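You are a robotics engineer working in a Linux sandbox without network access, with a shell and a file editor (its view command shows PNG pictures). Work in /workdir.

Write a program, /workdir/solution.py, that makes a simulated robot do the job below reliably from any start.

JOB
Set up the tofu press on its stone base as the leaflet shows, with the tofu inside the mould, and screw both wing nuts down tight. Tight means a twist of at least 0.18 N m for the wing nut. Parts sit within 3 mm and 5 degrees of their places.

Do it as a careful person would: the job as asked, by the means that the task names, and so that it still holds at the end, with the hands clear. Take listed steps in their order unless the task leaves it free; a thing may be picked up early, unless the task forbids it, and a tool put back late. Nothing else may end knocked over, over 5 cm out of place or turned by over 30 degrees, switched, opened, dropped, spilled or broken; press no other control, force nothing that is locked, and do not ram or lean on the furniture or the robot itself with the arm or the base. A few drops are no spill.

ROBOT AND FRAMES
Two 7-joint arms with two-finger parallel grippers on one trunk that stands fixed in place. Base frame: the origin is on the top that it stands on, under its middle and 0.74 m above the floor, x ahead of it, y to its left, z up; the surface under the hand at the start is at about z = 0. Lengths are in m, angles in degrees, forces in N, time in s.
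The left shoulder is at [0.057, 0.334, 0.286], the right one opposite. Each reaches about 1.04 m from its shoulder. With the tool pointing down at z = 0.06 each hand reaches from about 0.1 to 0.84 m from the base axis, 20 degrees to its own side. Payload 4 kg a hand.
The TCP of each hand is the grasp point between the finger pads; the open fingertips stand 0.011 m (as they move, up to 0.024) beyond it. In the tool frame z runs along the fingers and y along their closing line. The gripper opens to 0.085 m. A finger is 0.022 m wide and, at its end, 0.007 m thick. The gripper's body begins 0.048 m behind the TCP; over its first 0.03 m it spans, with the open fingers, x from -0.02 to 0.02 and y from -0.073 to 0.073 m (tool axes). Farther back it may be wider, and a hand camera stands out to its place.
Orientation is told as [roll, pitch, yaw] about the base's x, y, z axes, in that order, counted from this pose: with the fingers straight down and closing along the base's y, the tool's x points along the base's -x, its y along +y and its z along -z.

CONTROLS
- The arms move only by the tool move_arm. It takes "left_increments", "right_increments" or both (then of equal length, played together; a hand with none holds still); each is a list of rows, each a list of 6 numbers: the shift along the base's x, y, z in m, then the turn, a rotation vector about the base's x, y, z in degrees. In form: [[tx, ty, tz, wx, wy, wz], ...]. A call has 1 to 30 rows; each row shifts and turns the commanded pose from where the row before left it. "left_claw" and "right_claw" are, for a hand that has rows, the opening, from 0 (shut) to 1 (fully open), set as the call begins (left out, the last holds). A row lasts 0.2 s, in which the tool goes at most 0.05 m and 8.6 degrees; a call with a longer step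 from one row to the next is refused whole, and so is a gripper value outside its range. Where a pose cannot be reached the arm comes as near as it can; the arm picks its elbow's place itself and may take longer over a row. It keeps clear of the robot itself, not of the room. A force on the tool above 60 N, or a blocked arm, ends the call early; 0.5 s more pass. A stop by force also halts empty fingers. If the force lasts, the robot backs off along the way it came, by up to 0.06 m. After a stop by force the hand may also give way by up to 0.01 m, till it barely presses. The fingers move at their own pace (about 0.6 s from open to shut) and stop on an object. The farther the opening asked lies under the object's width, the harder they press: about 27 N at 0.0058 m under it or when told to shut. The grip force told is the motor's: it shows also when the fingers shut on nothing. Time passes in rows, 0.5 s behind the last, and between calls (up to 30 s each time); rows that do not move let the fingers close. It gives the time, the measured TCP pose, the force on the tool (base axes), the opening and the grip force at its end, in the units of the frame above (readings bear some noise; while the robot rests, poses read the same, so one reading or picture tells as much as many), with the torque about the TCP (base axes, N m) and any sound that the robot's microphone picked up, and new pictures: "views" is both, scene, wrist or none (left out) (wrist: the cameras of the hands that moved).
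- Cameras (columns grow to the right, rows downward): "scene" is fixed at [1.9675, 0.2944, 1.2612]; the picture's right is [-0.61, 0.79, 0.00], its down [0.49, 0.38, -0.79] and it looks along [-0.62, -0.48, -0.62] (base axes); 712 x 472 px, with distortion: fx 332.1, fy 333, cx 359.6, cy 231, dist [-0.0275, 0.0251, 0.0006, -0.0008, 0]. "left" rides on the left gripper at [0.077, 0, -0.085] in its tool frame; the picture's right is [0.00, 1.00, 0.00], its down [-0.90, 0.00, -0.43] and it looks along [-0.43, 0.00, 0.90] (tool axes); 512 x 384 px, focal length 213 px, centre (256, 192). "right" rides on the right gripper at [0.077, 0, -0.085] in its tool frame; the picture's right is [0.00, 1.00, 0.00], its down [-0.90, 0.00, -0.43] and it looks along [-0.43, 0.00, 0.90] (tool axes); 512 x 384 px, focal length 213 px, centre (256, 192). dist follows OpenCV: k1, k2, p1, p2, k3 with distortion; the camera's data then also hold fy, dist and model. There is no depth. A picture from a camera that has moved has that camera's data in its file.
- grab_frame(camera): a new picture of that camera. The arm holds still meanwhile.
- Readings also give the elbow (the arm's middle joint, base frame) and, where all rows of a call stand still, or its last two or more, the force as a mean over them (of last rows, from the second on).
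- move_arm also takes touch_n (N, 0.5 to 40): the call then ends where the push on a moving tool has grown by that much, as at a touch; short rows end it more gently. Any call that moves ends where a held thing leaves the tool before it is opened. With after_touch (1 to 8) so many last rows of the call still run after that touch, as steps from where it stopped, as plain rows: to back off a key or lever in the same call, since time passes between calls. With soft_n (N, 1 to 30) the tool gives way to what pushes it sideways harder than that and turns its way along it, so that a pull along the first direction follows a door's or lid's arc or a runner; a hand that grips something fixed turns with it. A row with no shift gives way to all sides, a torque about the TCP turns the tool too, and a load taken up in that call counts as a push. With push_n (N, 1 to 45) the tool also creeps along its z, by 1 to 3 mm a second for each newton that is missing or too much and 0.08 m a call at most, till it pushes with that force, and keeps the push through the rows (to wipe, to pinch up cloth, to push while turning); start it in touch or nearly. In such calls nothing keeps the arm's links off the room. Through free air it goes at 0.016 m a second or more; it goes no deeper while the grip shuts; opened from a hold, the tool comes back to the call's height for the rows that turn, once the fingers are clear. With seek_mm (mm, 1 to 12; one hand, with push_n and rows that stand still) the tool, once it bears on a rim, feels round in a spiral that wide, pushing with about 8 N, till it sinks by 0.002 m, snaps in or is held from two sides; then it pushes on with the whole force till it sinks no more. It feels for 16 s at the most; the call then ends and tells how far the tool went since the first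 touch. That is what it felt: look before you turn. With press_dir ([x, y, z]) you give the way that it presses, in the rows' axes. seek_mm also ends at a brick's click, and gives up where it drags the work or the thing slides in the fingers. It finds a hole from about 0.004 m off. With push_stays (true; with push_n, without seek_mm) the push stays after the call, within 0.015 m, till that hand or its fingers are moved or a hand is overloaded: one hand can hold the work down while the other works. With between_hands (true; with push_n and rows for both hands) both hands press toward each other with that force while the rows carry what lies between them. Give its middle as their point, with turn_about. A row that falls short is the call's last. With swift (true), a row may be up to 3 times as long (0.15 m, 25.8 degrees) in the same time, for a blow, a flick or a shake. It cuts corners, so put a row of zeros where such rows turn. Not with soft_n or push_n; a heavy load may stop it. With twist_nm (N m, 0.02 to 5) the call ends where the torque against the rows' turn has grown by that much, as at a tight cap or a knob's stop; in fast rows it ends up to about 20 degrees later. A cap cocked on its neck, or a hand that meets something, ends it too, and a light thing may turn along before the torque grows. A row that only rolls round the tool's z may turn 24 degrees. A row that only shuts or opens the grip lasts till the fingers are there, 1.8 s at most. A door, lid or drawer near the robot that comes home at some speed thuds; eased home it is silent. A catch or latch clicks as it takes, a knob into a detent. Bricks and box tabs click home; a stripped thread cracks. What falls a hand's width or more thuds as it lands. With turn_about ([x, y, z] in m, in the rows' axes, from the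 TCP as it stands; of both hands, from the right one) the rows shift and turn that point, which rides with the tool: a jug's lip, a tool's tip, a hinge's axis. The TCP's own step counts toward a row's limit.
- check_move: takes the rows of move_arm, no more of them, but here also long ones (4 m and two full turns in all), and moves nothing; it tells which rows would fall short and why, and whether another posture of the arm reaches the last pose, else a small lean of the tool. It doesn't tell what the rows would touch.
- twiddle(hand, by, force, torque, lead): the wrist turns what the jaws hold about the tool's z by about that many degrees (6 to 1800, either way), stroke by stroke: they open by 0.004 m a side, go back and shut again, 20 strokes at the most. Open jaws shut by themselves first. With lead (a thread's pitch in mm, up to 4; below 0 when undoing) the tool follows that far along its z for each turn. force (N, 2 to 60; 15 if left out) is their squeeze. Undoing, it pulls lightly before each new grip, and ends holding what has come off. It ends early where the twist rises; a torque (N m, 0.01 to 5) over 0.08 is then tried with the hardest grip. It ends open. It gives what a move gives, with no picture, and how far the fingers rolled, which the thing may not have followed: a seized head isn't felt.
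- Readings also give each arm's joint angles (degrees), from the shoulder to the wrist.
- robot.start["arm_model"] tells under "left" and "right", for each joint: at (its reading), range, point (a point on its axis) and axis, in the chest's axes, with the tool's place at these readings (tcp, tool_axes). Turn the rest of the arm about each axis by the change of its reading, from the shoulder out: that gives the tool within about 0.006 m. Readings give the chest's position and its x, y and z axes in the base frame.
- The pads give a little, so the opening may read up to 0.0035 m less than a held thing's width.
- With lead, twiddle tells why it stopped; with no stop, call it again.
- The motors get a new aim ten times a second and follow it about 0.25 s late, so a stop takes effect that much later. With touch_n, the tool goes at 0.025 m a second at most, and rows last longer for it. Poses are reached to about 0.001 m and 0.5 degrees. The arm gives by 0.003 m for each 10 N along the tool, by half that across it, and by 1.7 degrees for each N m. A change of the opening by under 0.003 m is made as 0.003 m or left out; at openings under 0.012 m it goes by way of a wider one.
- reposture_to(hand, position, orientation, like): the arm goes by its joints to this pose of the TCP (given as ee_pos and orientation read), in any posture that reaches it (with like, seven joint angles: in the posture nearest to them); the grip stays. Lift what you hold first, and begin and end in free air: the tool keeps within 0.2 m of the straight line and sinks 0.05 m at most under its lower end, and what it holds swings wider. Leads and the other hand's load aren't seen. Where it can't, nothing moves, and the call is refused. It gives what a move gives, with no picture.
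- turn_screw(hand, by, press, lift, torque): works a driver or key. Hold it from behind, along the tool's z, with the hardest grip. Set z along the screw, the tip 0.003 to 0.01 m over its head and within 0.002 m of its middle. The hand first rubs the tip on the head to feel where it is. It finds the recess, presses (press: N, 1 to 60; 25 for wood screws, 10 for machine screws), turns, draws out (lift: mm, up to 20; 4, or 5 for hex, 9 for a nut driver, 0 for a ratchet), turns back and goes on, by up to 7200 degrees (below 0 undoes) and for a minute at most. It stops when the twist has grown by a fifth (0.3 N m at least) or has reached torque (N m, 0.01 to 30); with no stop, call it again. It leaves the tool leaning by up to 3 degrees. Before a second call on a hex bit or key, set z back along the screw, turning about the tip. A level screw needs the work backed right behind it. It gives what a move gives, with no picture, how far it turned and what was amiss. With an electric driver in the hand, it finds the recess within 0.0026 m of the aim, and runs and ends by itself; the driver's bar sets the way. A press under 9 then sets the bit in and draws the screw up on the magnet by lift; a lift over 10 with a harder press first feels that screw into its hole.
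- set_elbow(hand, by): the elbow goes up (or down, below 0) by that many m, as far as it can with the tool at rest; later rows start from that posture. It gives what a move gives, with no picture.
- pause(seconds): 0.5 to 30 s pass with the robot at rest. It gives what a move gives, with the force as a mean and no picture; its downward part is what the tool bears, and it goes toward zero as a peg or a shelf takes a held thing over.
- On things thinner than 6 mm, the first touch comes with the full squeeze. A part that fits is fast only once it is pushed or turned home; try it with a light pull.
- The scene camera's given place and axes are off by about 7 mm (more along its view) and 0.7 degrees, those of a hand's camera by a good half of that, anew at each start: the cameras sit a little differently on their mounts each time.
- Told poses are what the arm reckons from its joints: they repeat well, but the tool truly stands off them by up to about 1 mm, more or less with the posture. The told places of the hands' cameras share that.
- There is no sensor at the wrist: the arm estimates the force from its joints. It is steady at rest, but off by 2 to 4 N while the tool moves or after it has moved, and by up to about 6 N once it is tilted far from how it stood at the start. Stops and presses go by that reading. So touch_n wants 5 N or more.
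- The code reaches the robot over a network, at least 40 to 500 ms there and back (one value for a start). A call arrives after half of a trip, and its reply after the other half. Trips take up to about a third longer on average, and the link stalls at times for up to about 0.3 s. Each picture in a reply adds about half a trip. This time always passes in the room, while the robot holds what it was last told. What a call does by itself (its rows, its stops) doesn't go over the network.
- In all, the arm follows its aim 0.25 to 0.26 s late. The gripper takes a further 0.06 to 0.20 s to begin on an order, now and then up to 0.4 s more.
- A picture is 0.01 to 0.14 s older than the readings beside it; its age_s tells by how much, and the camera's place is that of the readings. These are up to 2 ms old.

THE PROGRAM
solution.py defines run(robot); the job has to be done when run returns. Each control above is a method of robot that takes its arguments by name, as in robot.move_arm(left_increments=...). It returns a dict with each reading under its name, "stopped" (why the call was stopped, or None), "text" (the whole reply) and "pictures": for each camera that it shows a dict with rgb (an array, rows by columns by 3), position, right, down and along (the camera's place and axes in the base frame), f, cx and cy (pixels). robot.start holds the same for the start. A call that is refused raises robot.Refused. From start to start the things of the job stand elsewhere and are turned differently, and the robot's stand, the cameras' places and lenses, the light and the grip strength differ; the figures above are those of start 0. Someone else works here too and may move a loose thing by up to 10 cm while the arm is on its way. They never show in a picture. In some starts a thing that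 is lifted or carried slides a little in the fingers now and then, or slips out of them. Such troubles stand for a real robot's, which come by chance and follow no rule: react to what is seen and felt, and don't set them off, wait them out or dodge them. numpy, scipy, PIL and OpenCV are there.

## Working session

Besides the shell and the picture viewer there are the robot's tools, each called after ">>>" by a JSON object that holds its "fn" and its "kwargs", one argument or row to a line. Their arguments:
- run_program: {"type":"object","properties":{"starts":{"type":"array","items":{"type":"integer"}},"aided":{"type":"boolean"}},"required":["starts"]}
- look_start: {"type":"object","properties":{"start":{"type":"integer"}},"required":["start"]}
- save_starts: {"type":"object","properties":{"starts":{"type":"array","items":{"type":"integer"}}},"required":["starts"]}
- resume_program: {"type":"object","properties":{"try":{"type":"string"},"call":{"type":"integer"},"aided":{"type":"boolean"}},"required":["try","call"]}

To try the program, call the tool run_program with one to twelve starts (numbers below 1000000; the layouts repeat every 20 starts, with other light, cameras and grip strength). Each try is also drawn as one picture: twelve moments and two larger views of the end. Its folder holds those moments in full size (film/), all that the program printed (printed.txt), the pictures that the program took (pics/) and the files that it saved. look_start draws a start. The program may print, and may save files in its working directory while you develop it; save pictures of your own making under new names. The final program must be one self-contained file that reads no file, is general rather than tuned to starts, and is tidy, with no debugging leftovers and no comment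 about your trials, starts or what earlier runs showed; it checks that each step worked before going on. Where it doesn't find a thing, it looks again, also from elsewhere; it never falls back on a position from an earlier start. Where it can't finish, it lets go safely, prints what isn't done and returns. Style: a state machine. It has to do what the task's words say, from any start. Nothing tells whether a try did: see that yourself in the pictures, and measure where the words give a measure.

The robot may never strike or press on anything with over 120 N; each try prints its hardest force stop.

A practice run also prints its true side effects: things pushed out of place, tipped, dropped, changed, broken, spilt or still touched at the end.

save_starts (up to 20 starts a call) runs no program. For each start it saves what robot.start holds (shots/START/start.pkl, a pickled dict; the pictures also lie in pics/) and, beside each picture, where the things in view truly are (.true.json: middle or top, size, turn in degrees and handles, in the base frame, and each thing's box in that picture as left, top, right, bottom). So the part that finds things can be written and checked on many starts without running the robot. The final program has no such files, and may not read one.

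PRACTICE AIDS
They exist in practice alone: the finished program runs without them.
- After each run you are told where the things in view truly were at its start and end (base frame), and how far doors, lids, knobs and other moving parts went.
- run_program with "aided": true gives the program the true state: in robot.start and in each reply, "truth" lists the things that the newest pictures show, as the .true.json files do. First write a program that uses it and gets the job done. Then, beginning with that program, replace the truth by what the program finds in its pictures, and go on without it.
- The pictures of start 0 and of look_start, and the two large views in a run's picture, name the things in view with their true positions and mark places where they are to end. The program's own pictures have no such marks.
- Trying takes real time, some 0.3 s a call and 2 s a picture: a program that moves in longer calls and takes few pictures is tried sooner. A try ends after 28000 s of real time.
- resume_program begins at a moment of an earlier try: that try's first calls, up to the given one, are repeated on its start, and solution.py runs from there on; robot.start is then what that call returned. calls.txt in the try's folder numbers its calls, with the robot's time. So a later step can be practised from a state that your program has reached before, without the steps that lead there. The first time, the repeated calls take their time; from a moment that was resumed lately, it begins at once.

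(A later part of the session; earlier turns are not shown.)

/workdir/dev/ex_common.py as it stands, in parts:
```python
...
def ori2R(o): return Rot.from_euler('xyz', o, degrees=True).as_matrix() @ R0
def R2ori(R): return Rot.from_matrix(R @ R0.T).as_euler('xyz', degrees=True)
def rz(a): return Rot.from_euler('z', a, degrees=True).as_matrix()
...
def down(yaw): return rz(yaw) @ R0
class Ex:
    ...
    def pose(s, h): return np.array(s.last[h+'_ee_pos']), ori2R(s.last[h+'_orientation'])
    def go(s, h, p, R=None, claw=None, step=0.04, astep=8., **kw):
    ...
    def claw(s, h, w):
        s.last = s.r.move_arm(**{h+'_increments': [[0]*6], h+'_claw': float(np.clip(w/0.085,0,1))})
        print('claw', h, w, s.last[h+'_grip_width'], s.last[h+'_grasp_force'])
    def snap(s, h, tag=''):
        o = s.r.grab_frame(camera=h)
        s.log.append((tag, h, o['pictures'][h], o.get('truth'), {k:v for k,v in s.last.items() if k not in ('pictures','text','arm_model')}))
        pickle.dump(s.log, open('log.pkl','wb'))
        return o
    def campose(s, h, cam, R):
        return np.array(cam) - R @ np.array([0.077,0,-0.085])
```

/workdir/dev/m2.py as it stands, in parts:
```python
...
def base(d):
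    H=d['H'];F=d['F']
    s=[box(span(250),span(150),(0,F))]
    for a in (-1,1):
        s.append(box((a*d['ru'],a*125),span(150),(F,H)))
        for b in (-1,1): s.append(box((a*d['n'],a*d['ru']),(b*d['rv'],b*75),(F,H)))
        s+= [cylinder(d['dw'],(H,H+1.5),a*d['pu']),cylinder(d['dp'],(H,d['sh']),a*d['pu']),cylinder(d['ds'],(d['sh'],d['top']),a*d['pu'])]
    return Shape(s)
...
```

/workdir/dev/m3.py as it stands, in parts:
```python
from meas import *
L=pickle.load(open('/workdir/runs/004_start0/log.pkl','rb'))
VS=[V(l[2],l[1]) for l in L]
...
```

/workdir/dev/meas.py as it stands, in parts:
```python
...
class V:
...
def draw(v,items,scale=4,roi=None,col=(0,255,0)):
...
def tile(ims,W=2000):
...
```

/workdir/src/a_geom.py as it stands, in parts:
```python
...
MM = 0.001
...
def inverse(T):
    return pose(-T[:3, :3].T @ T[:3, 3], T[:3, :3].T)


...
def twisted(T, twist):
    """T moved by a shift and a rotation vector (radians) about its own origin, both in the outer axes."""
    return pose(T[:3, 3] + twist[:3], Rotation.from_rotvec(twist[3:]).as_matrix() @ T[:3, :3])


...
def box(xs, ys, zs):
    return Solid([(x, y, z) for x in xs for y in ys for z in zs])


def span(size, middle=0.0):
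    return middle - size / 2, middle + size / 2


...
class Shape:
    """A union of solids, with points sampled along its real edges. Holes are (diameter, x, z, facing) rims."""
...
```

View /workdir/v/a.png

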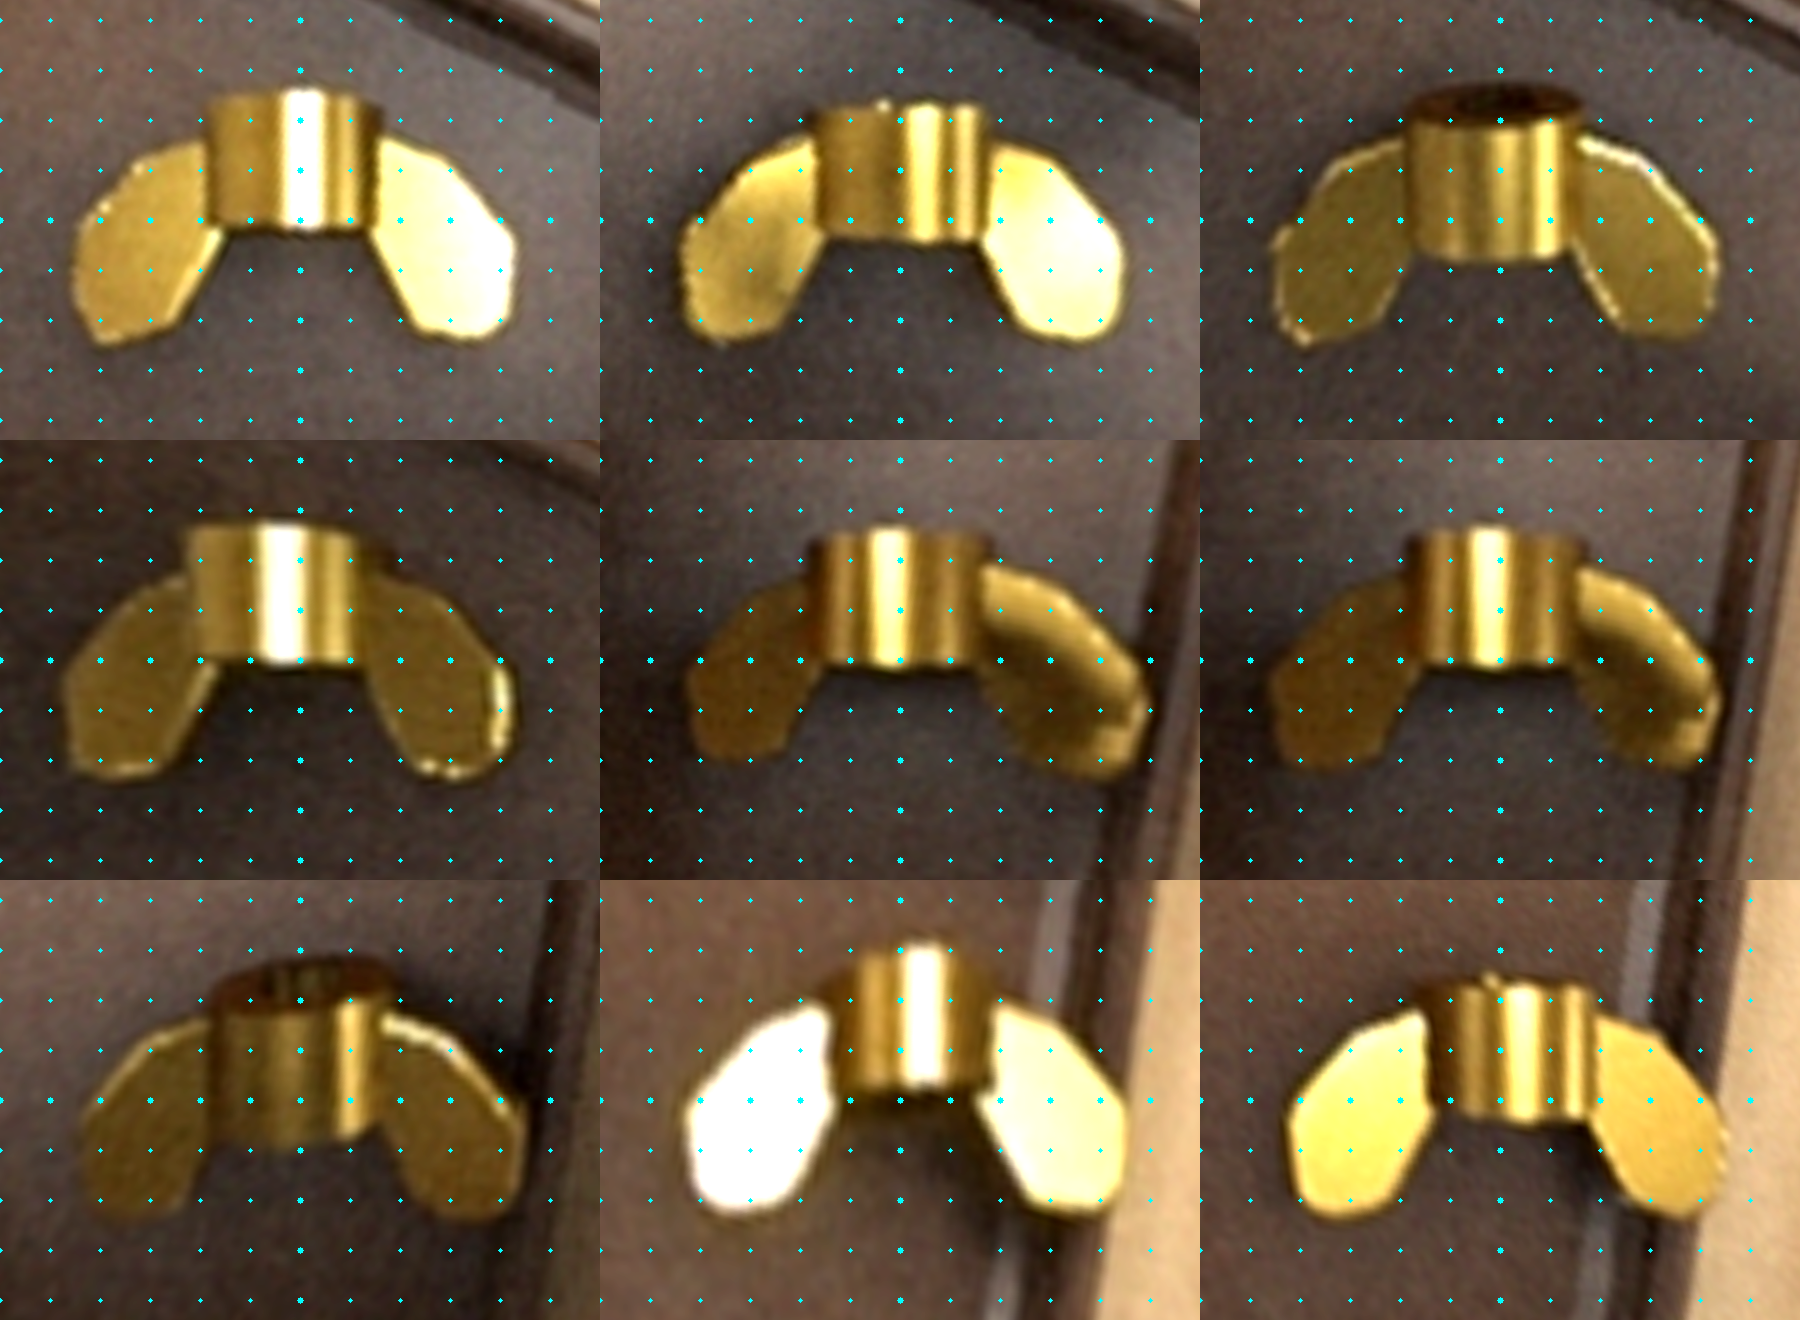

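```bash
cd /workdir
cat > dev/ex3.py <<'EOF'
def tip(w): return (11+np.sqrt(57.5**2-(w*500-5.5)**2)-44)/1000
def run(robot):
    e = Ex(robot); h='right'
    def mv(rows,**k):
        e.last=robot.move_arm(right_increments=rows,**k); L=e.last
        print(np.round(np.sum(rows,0),4),k,'->',L['right_ee_pos'],L['right_orientation'],'F',L['right_ft_force'],'M',L['right_moment'],'w',L['right_grip_width'],L['right_grasp_force'],L['stopped'],L['time'])
    e.go(h,[0.45,-0.5,0.12],down(0))
    mv([[0]*6]);mv([[0]*6]*3)
    for i in range(4): mv([[0.0003,0,0,0,0,0]])
    for i in range(4): mv([[-0.0003,0,0,0,0,0.2]])
    for i in range(3): mv([[0,0.0005,0,0,0,-0.2]])
    e.snap(h,'f85')
    for w in (0.06,0.044,0.028,0.014,0.0):
        e.claw(h,w); e.snap(h,'f')
    e.claw(h,0.056)
    # flip
    c=np.array([0.3783,-0.1143,0.014]); w=np.array([np.cos(np.radians(25)),np.sin(np.radians(25)),0]); a=np.array([w[1],-w[0],0])
    al=np.radians(25); z=-np.cos(al)*np.array([0,0,1.])-np.sin(al)*a; x=np.cos(al)*a-np.sin(al)*np.array([0,0,1.]); R=np.c_[x,np.cross(z,x),z]
    print('yaw',R2ori(R))
    contact=c+a*0.005
    tipc=contact+z*0.006-x*0.006
    p=tipc-z*tip(0.044)
    print('lowest',tipc+x*0.011)
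    Ry=down(R2ori(R)[2]-360 if R2ori(R)[2]>40 else R2ori(R)[2])
    e.go(h,[0.45,-0.3,0.2],down(-120))
    e.go(h,p+[0,0,0.1],down(-245))
    e.go(h,p+[0,0,0.05],R); e.snap(h,'pre')
    e.go(h,p,R,step=0.01); e.go(h,p,R); e.snap(h,'at')
    e.claw(h,0.0); e.snap(h,'grip')
    N=np.eye(4); N[:3,:3]=np.c_[w,np.cross(a,w),a]; N[:3,3]=c-a*0.0115
    T=np.eye(4); T[:3,:3]=R; T[:3,3]=p
    G=np.linalg.inv(N)@T
    e.go(h,p+[0,0,0.15],R); print(e.snap(h,'lift')['truth'])
    e.go(h,[0.45,-0.35,0.2],down(-120))
    e.go(h,[0.5,-0.47,0.2],down(0))
    for yaw in range(0,360,90):
        N2=np.eye(4); N2[:3,:3]=rz(yaw); N2[:3,3]=[0.56,-0.47,0.0]; T2=N2@G
        if T2[0,2]>0.8: break
    print(T2)
    e.go(h,T2[:3,3]+[0,0,0.1],T2[:3,:3])
    e.go(h,T2[:3,3]+[0,0,0.008],T2[:3,:3]); e.snap(h,'above')
    mv([[0,0,-0.001,0,0,0]]*12,touch_n=5)
    print(T2[:3,3])
    e.claw(h,0.06)
    e.go(h,T2[:3,3]+[0,0,0.1],T2[:3,:3])
    e.go(h,[0.56,-0.47,0.09],down(0)); print(e.snap(h,'stand')['truth'])
EOF
cat dev/ex_common.py dev/ex3.py > solution.py
```

```text
(no output)
```

>>> {"fn": "run_program", "kwargs": {
  "starts": [0],
  "aided": true
}}

```text
start 0: the program ran to its end; ended at 62 s after 47 calls; force stops 0; side effects: none; picture: runs/005_start0/film.png
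truly, at the start (base frame, m): stone press base middle [0.471, 0.059, 0.076], turned -20.0 degrees; drain board middle [0.558, -0.219, 0.019], turned 88.0 degrees; block of tofu middle [0.444, -0.264, 0.023], turned 88.0 degrees; pressing board middle [0.363, -0.261, 0.024], turned 88.0 degrees; round pressure block middle [0.446, -0.144, 0.023], turned 88.0 degrees; press crossbar middle [0.474, 0.45, 0.02], turned -180.0 degrees; long mould board middle [0.489, 0.33, 0.035], turned 90.0 degrees; short mould board middle [0.589, 0.33, 0.035], turned 90.0 degrees; long mould board middle [0.439, 0.33, 0.035], turned 90.0 degrees; short mould board middle [0.539, 0.33, 0.035], turned 90.0 degrees; wing nut middle [0.378, -0.115, 0.014], turned 25.0 degrees; wing nut middle [0.342, 0.364, 0.014], turned -170.0 degrees; tofu press leaflet middle [0.184, -0.015, 0.133], turned 93.0 degrees; mould board tray middle [0.474, 0.365, 0.009], turned 90.0 degrees; tofu tray middle [0.478, -0.216, 0.007], turned 88.0 degrees
truly, at the end (base frame, m): stone press base middle [0.471, 0.059, 0.076], turned -20.0 degrees; drain board middle [0.558, -0.219, 0.019], turned 88.0 degrees; block of tofu middle [0.444, -0.264, 0.023], turned 88.0 degrees; pressing board middle [0.363, -0.261, 0.024], turned 88.0 degrees; round pressure block middle [0.446, -0.144, 0.023], turned 88.0 degrees; press crossbar middle [0.474, 0.45, 0.02], turned -180.0 degrees; long mould board middle [0.489, 0.33, 0.035], turned 90.0 degrees; short mould board middle [0.589, 0.33, 0.035], turned 90.0 degrees; long mould board middle [0.439, 0.33, 0.035], turned 90.0 degrees; short mould board middle [0.539, 0.33, 0.035], turned 90.0 degrees; wing nut middle [0.54, -0.493, 0.012], turned -30.0 degrees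; wing nut middle [0.342, 0.364, 0.014], turned -170.0 degrees; tofu tray middle [0.478, -0.216, 0.007], turned 88.0 degrees; mould board tray middle [0.474, 0.365, 0.009], turned 90.0 degrees
5} -> [0.5325, -0.4709, 0.1273] [-36.8, 49.9, 108.2] F [-1.6, -0.7, -0.7] M [-0.1, -0.03, 0.52] w 0.0436 26.7 None 55.9
[ 0.54288927 -0.47        0.0178586 ]
claw right 0.06 0.0605 0.1
go right [ 0.5429 -0.47    0.1179] err [-10.4  -0.9   9.4] aerr 46.73 F [-1.5, -0.7, -0.4] w 0.0605 J [-31.1, 49.7, -36.9, 145.0, 147.9, 78.9, 175.0]
go right [ 0.56 -0.47  0.09] err [-0.2  0.9 -0.1] aerr 0.64 F [-1.2, 1.4, 0.3] w 0.0605 J [-45.0, 55.0, -55.6, 87.1, 48.4, 64.4, 158.4]
[{'name': 'stone press base', 'centre': [0.471, 0.059, 0.076], 'size': [0.25, 0.15, 0.153], 'yaw': -20.0, 'tilt': 0, 'foot_top_z': [0.0, 0.153]}, {'name': 'drain board', 'centre': [0.558, -0.219, 0.019], 'size': [0.168, 0.112, 0.028], 'yaw': 88.0, 'tilt': 0, 'foot_top_z': [0.005, 0.033]}, {'name': 'block of tofu', 'centre': [0.444, -0.264, 0.023], 'size': [0.094, 0.052, 0.036], 'yaw': 88.0, 'tilt': 0, 'foot_top_z': [0.005, 0.041]}, {'name': 'pressing board', 'centre': [0.363, -0.261, 0.024], 'size': [0.097, 0.055, 0.037], 'yaw': 88.0, 'tilt': 0, 'foot_top_z': [0.005, 0.042]}, {'name': 'round pressure block', 'centre': [0.446, -0.144, 0.023], 'size': [0.042, 0.042, 0.036], 'yaw': 88.0, 'tilt': 0, 'foot_top_z': [0.005, 0.041]}, {'name': 'press crossbar', 'centre': [0.474, 0.45, 0.02], 'size': [0.236, 0.028, 0.014], 'yaw': -180.0, 'tilt': 0, 'foot_top_z': [0.013, 0.027]}, {'name': 'long mould board', 'centre': [0.489, 0.33, 0.035], 'size': [0.148, 0.01, 0.06], 'yaw': 90.0, 'tilt': 0, 'foot_top_z': [0.005, 0.065]}, {'name': 'short mould board', 'centre': [0.589, 0.33, 0.035], 'size': [0.106, 0.01, 0.06], 'yaw': 90.0, 'tilt':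 0, 'foot_top_z': [0.005, 0.065]}, {'name': 'long mould board', 'centre': [0.439, 0.33, 0.035], 'size': [0.148, 0.01, 0.06], 'yaw': 90.0, 'tilt': 0, 'foot_top_z': [0.005, 0.065]}, {'name': 'short mould board', 'centre': [0.539, 0.33, 0.035], 'size': [0.106, 0.01, 0.06], 'yaw': 90.0, 'tilt': 0, 'foot_top_z': [0.005, 0.065]}, {'name': 'wing nut', 'centre': [0.54, -0.493, 0.012], 'size': [0.044, 0.018, 0.023], 'yaw': -30.0, 'tilt': 0, 'foot_top_z': [0.0, 0.023]}, {'name': 'wing nut', 'centre': [0.342, 0.364, 0.014], 'size': [0.044, 0.018, 0.023], 'yaw': -170.0, 'tilt': 90, 'foot_top_z': [-0.002, 0.029]}, {'name': 'tofu tray', 'centre': [0.478, -0.216, 0.007], 'size': [0.26, 0.32, 0.013], 'yaw': 88.0, 'tilt': 0, 'foot_top_z': [0.0, 0.013]}, {'name': 'mould board tray', 'centre': [0.474, 0.365, 0.009], 'size': [0.26, 0.32, 0.017], 'yaw': 90.0, 'tilt': 0, 'foot_top_z': [0.0, 0.017]}]
```

```bash
cd /workdir; grep -v "^\[{" runs/005_start0/printed.txt | cut -c1-220; python3 -c "
import pickle,cv2,numpy as np
L=pickle.load(open('runs/005_start0/log.pkl','rb'))
ims=[np.ascontiguousarray(l[2]['rgb'][:,:,::-1]) for l in L]
while len(ims)%4: ims.append(ims[0]*0)
cv2.imwrite('v/a.png',np.vstack([np.hstack(ims[4*j:4*j+4]) for j in range(len(ims)//4)]))
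"
```

```text
go right [ 0.45 -0.5   0.12] err [-1.2 -1.1 -0.5] aerr 0.1 F [1.1, 1.7, 0.8] w 0.0851 J [-51.7, 36.2, -41.4, 105.2, 30.4, 50.3, 175.6]
[0 0 0 0 0 0] {} -> [0.4487, -0.5007, 0.1198] [0.0, 0.0, 0.1] F [1.0, 1.7, 0.8] M [-0.2, 0.32, 0.08] w 0.0851 0.1 None 4.4
[0 0 0 0 0 0] {} -> [0.4487, -0.5007, 0.1198] [0.0, 0.0, 0.1] F [0.9, 1.6, 0.8] M [-0.19, 0.31, 0.08] w 0.0851 0.1 None 5.7
[0.0003 0.     0.     0.     0.     0.    ] {} -> [0.4495, -0.5014, 0.1205] [0.0, 0.0, 0.1] F [0.4, 1.4, 0.8] M [-0.18, 0.19, 0.02] w 0.0851 0.1 None 6.5
[0.0003 0.     0.     0.     0.     0.    ] {} -> [0.4499, -0.501, 0.1201] [0.0, 0.0, 0.1] F [-0.4, 0.8, -0.1] M [-0.17, 0.08, 0.06] w 0.0851 0.1 None 7.4
[0.0003 0.     0.     0.     0.     0.    ] {} -> [0.45, -0.5007, 0.1199] [0.0, 0.0, 0.0] F [-0.6, 1.1, -0.2] M [-0.24, 0.01, 0.02] w 0.0851 0.1 None 8.2
[0.0003 0.     0.     0.     0.     0.    ] {} -> [0.4499, -0.5007, 0.12] [0.0, 0.1, 0.0] F [-0.9, 0.6, -0.5] M [-0.16, -0.16, 0.02] w 0.0851 0.0 None 9.1
[-0.0003  0.      0.      0.      0.      0.2   ] {} -> [0.45, -0.5009, 0.1197] [0.0, 0.0, 0.1] F [-0.7, 0.7, -0.3] M [-0.16, -0.12, -0.01] w 0.0851 0.1 None 9.9
[-0.0003  0.      0.      0.      0.      0.2   ] {} -> [0.4498, -0.5011, 0.1201] [0.0, 0.0, 0.6] F [-0.7, 0.6, -1.1] M [-0.18, 0.07, 0.02] w 0.0851 0.0 None 10.8
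[-0.0003  0.      0.      0.      0.      0.2   ] {} -> [0.4497, -0.501, 0.1198] [0.0, 0.0, 0.6] F [-0.5, 0.4, -0.6] M [-0.19, 0.04, 0.0] w 0.0851 0.0 None 11.7
[-0.0003  0.      0.      0.      0.      0.2   ] {} -> [0.4494, -0.5006, 0.12] [0.0, 0.0, 0.6] F [-0.1, 0.7, 0.5] M [-0.08, 0.01, 0.07] w 0.0851 0.1 None 12.5
[ 0.      0.0005  0.      0.      0.     -0.2   ] {} -> [0.4494, -0.5008, 0.1202] [0.0, 0.0, 0.6] F [-0.1, 0.8, 0.5] M [-0.08, 0.01, 0.07] w 0.0851 0.0 None 13.4
[ 0.      0.0005  0.      0.      0.     -0.2   ] {} -> [0.4494, -0.4995, 0.1198] [0.0, 0.0, 0.6] F [-0.6, 1.1, -0.2] M [-0.06, -0.07, 0.06] w 0.0851 0.1 None 14.2
[ 0.      0.0005  0.      0.      0.     -0.2   ] {} -> [0.4487, -0.4991, 0.1196] [0.0, 0.0, 0.0] F [0.2, 0.4, 0.0] M [0.0, 0.02, -0.05] w 0.0851 0.1 None 15.1
claw right 0.06 0.0601 0.1
claw right 0.044 0.044 0.0
claw right 0.028 0.0279 0.0
claw right 0.014 0.0141 0.1
claw right 0.0 0.0 20.7
claw right 0.056 0.0568 0.1
yaw [  0. -25. 115.]
lowest [ 0.38125657 -0.12064037  0.00644906]
go right [ 0.45 -0.3   0.2 ] err [ 1.6 -0.4  0.9] aerr 0.2 F [0.9, 1.0, 1.1] w 0.0568 J [-18.0, 21.2, -29.7, 104.8, 12.4, 57.4, 43.2]
go right [ 0.381  -0.1201  0.1311] err [-0.2 -0.1 -1.4] aerr 0.46 F [0.1, 0.9, 1.0] w 0.0568 J [33.1, 23.8, -0.3, 113.6, 0.8, 42.4, -99.0]
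go right [ 0.381  -0.1201  0.0811] err [-0.8  0.5  0.3] aerr 0.53 F [-0.3, 2.5, 0.1] w 0.0568 J [-1.4, 36.0, -21.1, 116.2, -21.7, 35.9, -62.6]
go right [ 0.381  -0.1201  0.0311] err [-0.1 -0.9 -0.4] aerr 0.41 F [0.4, 1.4, 1.0] w 0.0568 J [-1.8, 43.4, -21.3, 117.5, -22.6, 27.9, -59.1]
go right [ 0.381  -0.1201  0.0311] err [ 0.5  0.3 -0.1] aerr 0.42 F [0.9, 1.5, 1.1] w 0.0568 J [-1.5, 43.1, -21.4, 118.0, -22.7, 26.9, -59.1]
claw right 0.0 0.0436 26.8
go right [ 0.381  -0.1201  0.1811] err [-0.6 -0.   0.3] aerr 0.28 F [1.6, 0.0, -2.0] w 0.0436 J [-1.0, 23.3, -19.4, 110.8, -21.8, 52.6, -68.1]
go right [ 0.45 -0.35  0.2 ] err [-1.3 -0.3  0.5] aerr 0.14 F [-1.0, 1.3, 0.1] w 0.0436 J [-33.1, 23.0, -40.5, 105.3, 17.6, 58.0, 45.4]
go right [ 0.5  -0.47  0.2 ] err [ 0.1 -0.9  0.7] aerr 0.14 F [-0.9, 0.9, -0.2] w 0.0436 J [-55.7, 44.1, -68.0, 91.1, 42.2, 74.2, 161.1]
[[ 4.22618262e-01 -2.22044605e-16  9.06307787e-01  5.42889268e-01]
 [-8.85389374e-17 -1.00000000e+00 -2.02959509e-16 -4.70000000e-01]
 [ 9.06307787e-01  5.11889661e-17 -4.22618262e-01  1.78585976e-02]
 [ 0.00000000e+00  0.00000000e+00  0.00000000e+00  1.00000000e+00]]
go right [ 0.5429 -0.47    0.1179] err [-10.3  -0.7  21.5] aerr 46.68 F [-2.8, -0.3, -0.9] w 0.0436 J [-31.4, 46.7, -37.2, 145.0, 146.8, 76.2, 175.3]
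go right [ 0.5429 -0.47    0.0259] err [-10.2  -0.6 113.5] aerr 46.68 F [-2.5, -0.2, -0.4] w 0.0436 J [-31.4, 46.7, -37.2, 144.9, 146.6, 76.1, 175.4]
[ 0.     0.    -0.012  0.     0.     0.   ] {'touch_n': 5} -> [0.5325, -0.4709, 0.1273] [-36.8, 49.9, 108.2] F [-1.6, -0.7, -0.7] M [-0.1, -0.03, 0.52] w 0.0436 26.7 None 55.9
[ 0.54288927 -0.47        0.0178586 ]
claw right 0.06 0.0605 0.1
go right [ 0.5429 -0.47    0.1179] err [-10.4  -0.9   9.4] aerr 46.73 F [-1.5, -0.7, -0.4] w 0.0605 J [-31.1, 49.7, -36.9, 145.0, 147.9, 78.9, 175.0]
go right [ 0.56 -0.47  0.09] err [-0.2  0.9 -0.1] aerr 0.64 F [-1.2, 1.4, 0.3] w 0.0605 J [-45.0, 55.0, -55.6, 87.1, 48.4, 64.4, 158.4]
```

View /workdir/v/a.png

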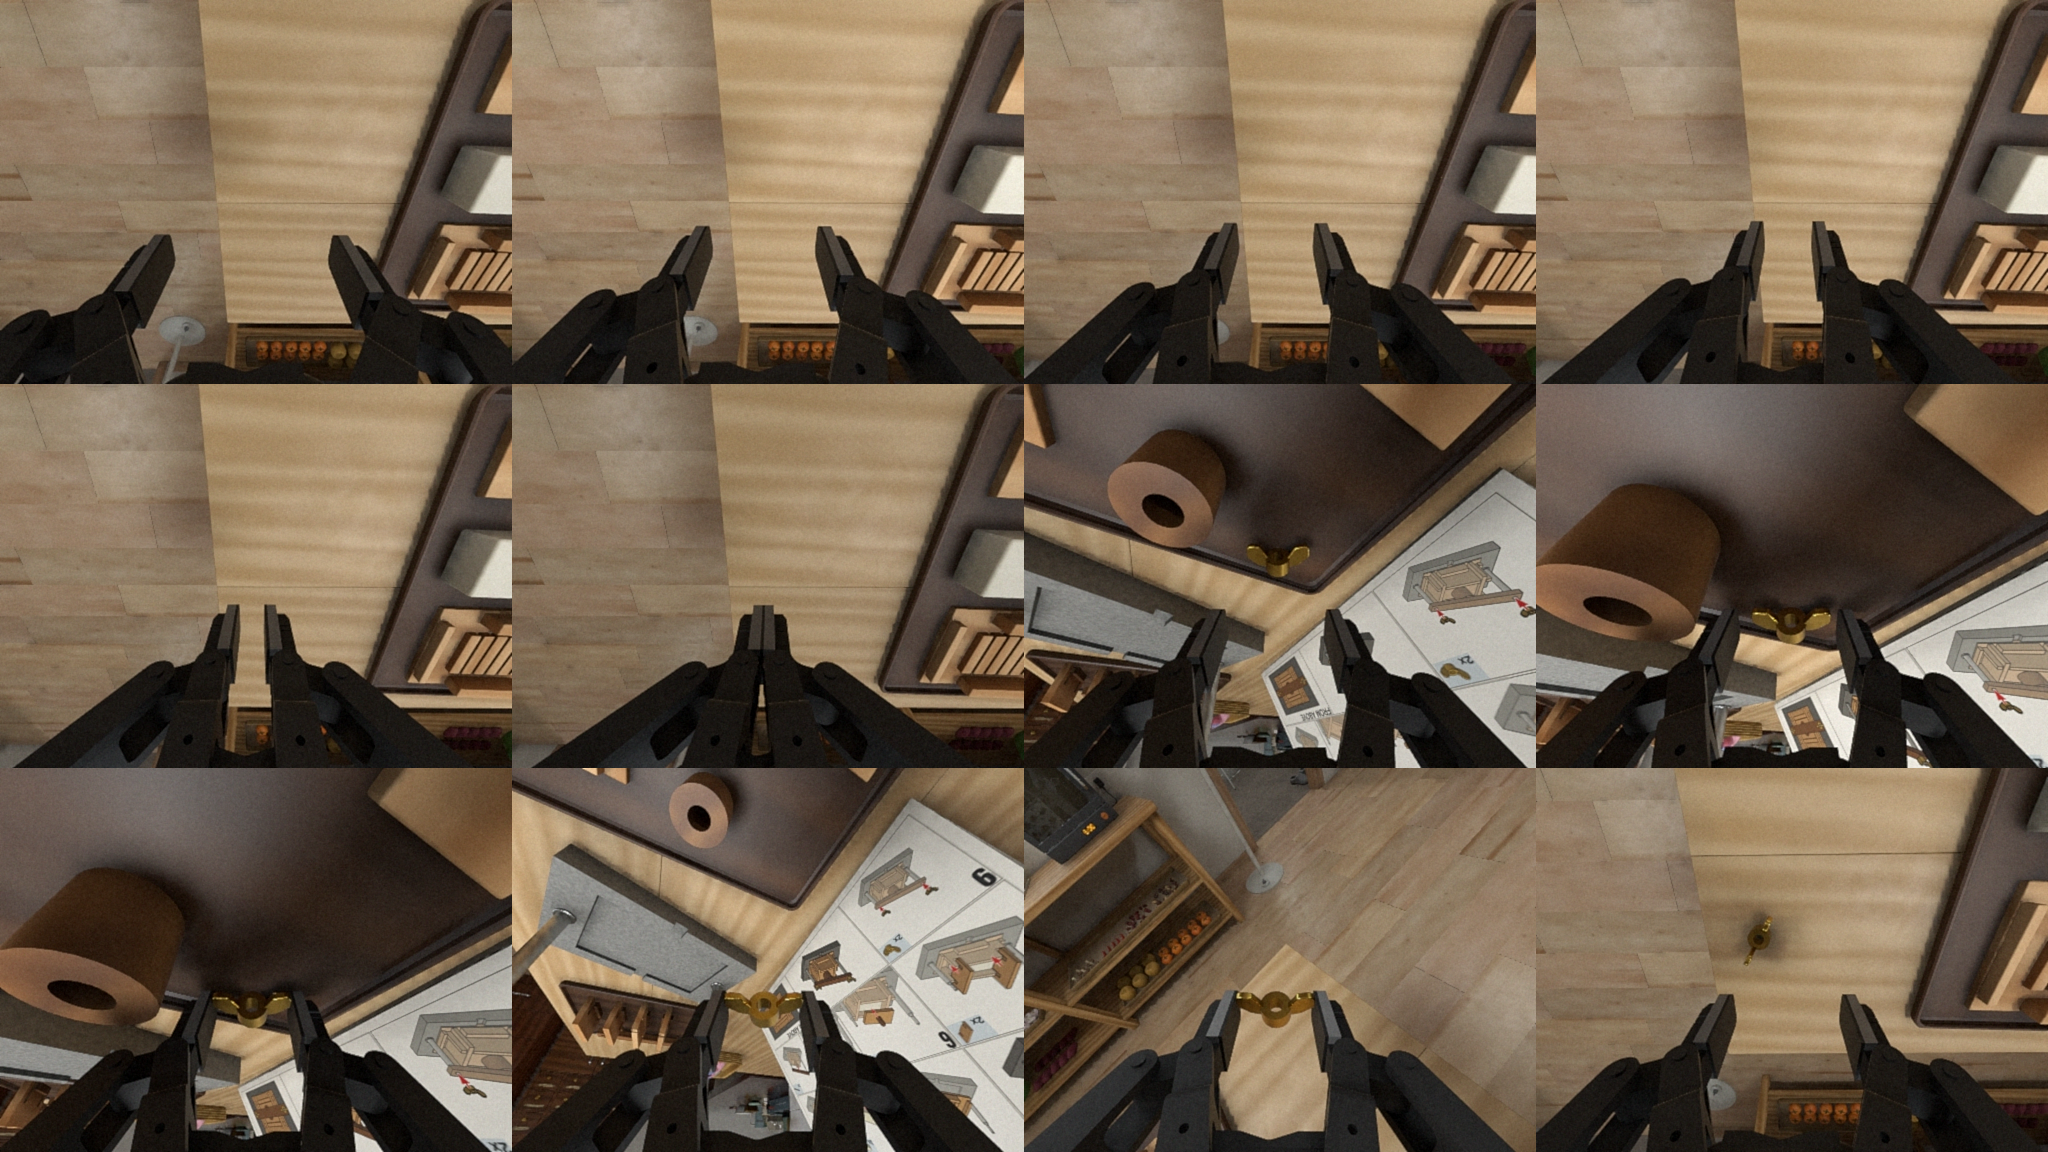

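```bash
cd /workdir/dev; cat > m4.py <<'EOF'
from meas import *
from ex_common import ori2R
L=pickle.load(open('/workdir/runs/005_start0/log.pkl','rb'))
L2=pickle.load(open('/workdir/runs/004_start0/log.pkl','rb'))
HE={'left':np.r_[np.array([-0.74,4.72,-6.25])*MM,np.radians([0.29,-0.04,0.05])],'right':np.r_[np.array([2.81,-1.4,2.17])*MM,np.radians([0.21,-0.29,-0.15])]}
def adv(w): return np.sqrt(57.5**2-(w/2-5.5)**2)-44
def pads(w):
    t=11+adv(w)
    return Shape([box(span(22),(a*w/2,a*(w/2+7)),(t-37.5,t)) for a in (-1,1)])
ims=[]
for l in [L[0],L[2],L[5],L2[25]]:
    v=V(l[2],l[1]); h=l[1]; T=pose(l[4][h+'_ee_pos'],ori2R(l[4][h+'_orientation']))
    C=inverse(T)@v.T0; print(C.round(4))
    v.T=v.T0@twisted(np.eye(4),HE[h]); v.rgb=(255*(v.rgb/255.)**0.5).astype(np.uint8)
    ims.append(draw(v,[(pads(l[4][h+'_grip_width']*1000),T)],6))
cv2.imwrite('/workdir/v/a.png',tile(ims,2500))
EOF
python3 m4.py | tail -8
cat > ex4.py <<'EOF'
def tip(w): return (11+np.sqrt(57.5**2-(w*500-5.5)**2)-44)/1000
def run(robot):
    e = Ex(robot); h='right'
    def mv(rows,**k):
        e.last=robot.move_arm(right_increments=rows,**k); L=e.last
        print(np.round(np.sum(rows,0),4),k,'->',L['right_ee_pos'],L['right_orientation'],'F',L['right_ft_force'],'M',L['right_moment'],'w',L['right_grip_width'],L['right_grasp_force'],L['stopped'],L['time'],{k:v for k,v in L.items() if 'sound' in k or 'mean' in k})
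    o=robot.check_move(right_increments=[[0,0,0.1,0,0,-170],[0,0,0,0,0,-170],[0.6,0,0,0,0,0],[-0.6,0,0,0,0,0]]); print({k:v for k,v in o.items() if k!='truth'})
    o=robot.check_move(right_increments=[[0,0,0.1,0,0,-170]]); print({k:v for k,v in o.items() if k!='truth'})
    o=robot.check_move(right_increments=[[0,0,0.1,0,0,100]]); print({k:v for k,v in o.items() if k!='truth'})
    e.go(h,[0.54,-0.48,0.1],down(-120))
    e.go(h,e.campose(h,[0.54,-0.493,0.15],down(-120)),down(-120));e.snap(h,'n')
    e.go(h,[0.54,-0.493,0.06],down(-210),claw=0.7);e.snap(h,'n')
    z=0.003+tip(0.018)
    e.go(h,[0.54,-0.493,z],down(-210),step=0.01); e.claw(h,0); e.snap(h,'hub'); e.claw(h,0.06)
    e.go(h,[0.54,-0.493,0.06],down(-210)); e.go(h,[0.54,-0.493,0.06],down(-120))
    z=0.008+tip(0.044)
    e.go(h,[0.54,-0.493,z],down(-120),step=0.01); e.claw(h,0); e.snap(h,'tips')
    e.go(h,[0.54,-0.493,0.25],down(-120))
    S=np.array([0.5691,0.0241,0.153+z])
    e.go(h,S+[0,0,0.06],down(-90)); e.go(h,S+[0,0,0.006],down(-90))
    for i in range(3):
        e.go(h,S+[0,0,0.006],down(-90))
    e.snap(h,'over')
    mv([[0,0,-0.001,0,0,0]]*14,touch_n=6); e.snap(h,'touch'); print(e.last['text'])
    for i in range(4):
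        mv([[0,0,-0.00016,0,0,-11]]*4); 
    print(e.last['text']); print([t for t in e.snap(h,'turned')['truth'] if t['name']=='wing nut'])
    mv([[0,0,0.001,0,0,0]]*2)
    mv([[0,0,-0.001,0,0,0]]*2)
EOF
cd ..; cat dev/ex_common.py dev/ex4.py > solution.py; tail -2 runs/005_start0/calls.txt
```

```text
[[-3.000e-04 -9.026e-01 -4.304e-01  7.620e-02]
 [ 1.000e+00 -4.000e-04  2.000e-04  1.100e-03]
 [-3.000e-04 -4.304e-01  9.026e-01 -8.420e-02]
 [ 0.000e+00  0.000e+00  0.000e+00  1.000e+00]]
[[ 2.200e-03 -9.023e-01 -4.312e-01  7.670e-02]
 [ 1.000e+00  1.600e-03  1.800e-03  7.000e-04]
 [-1.000e-03 -4.312e-01  9.023e-01 -8.330e-02]
 [ 0.000e+00  0.000e+00  0.000e+00  1.000e+00]]
46 61.9 s move_arm
47 62.1 s grab_frame
```

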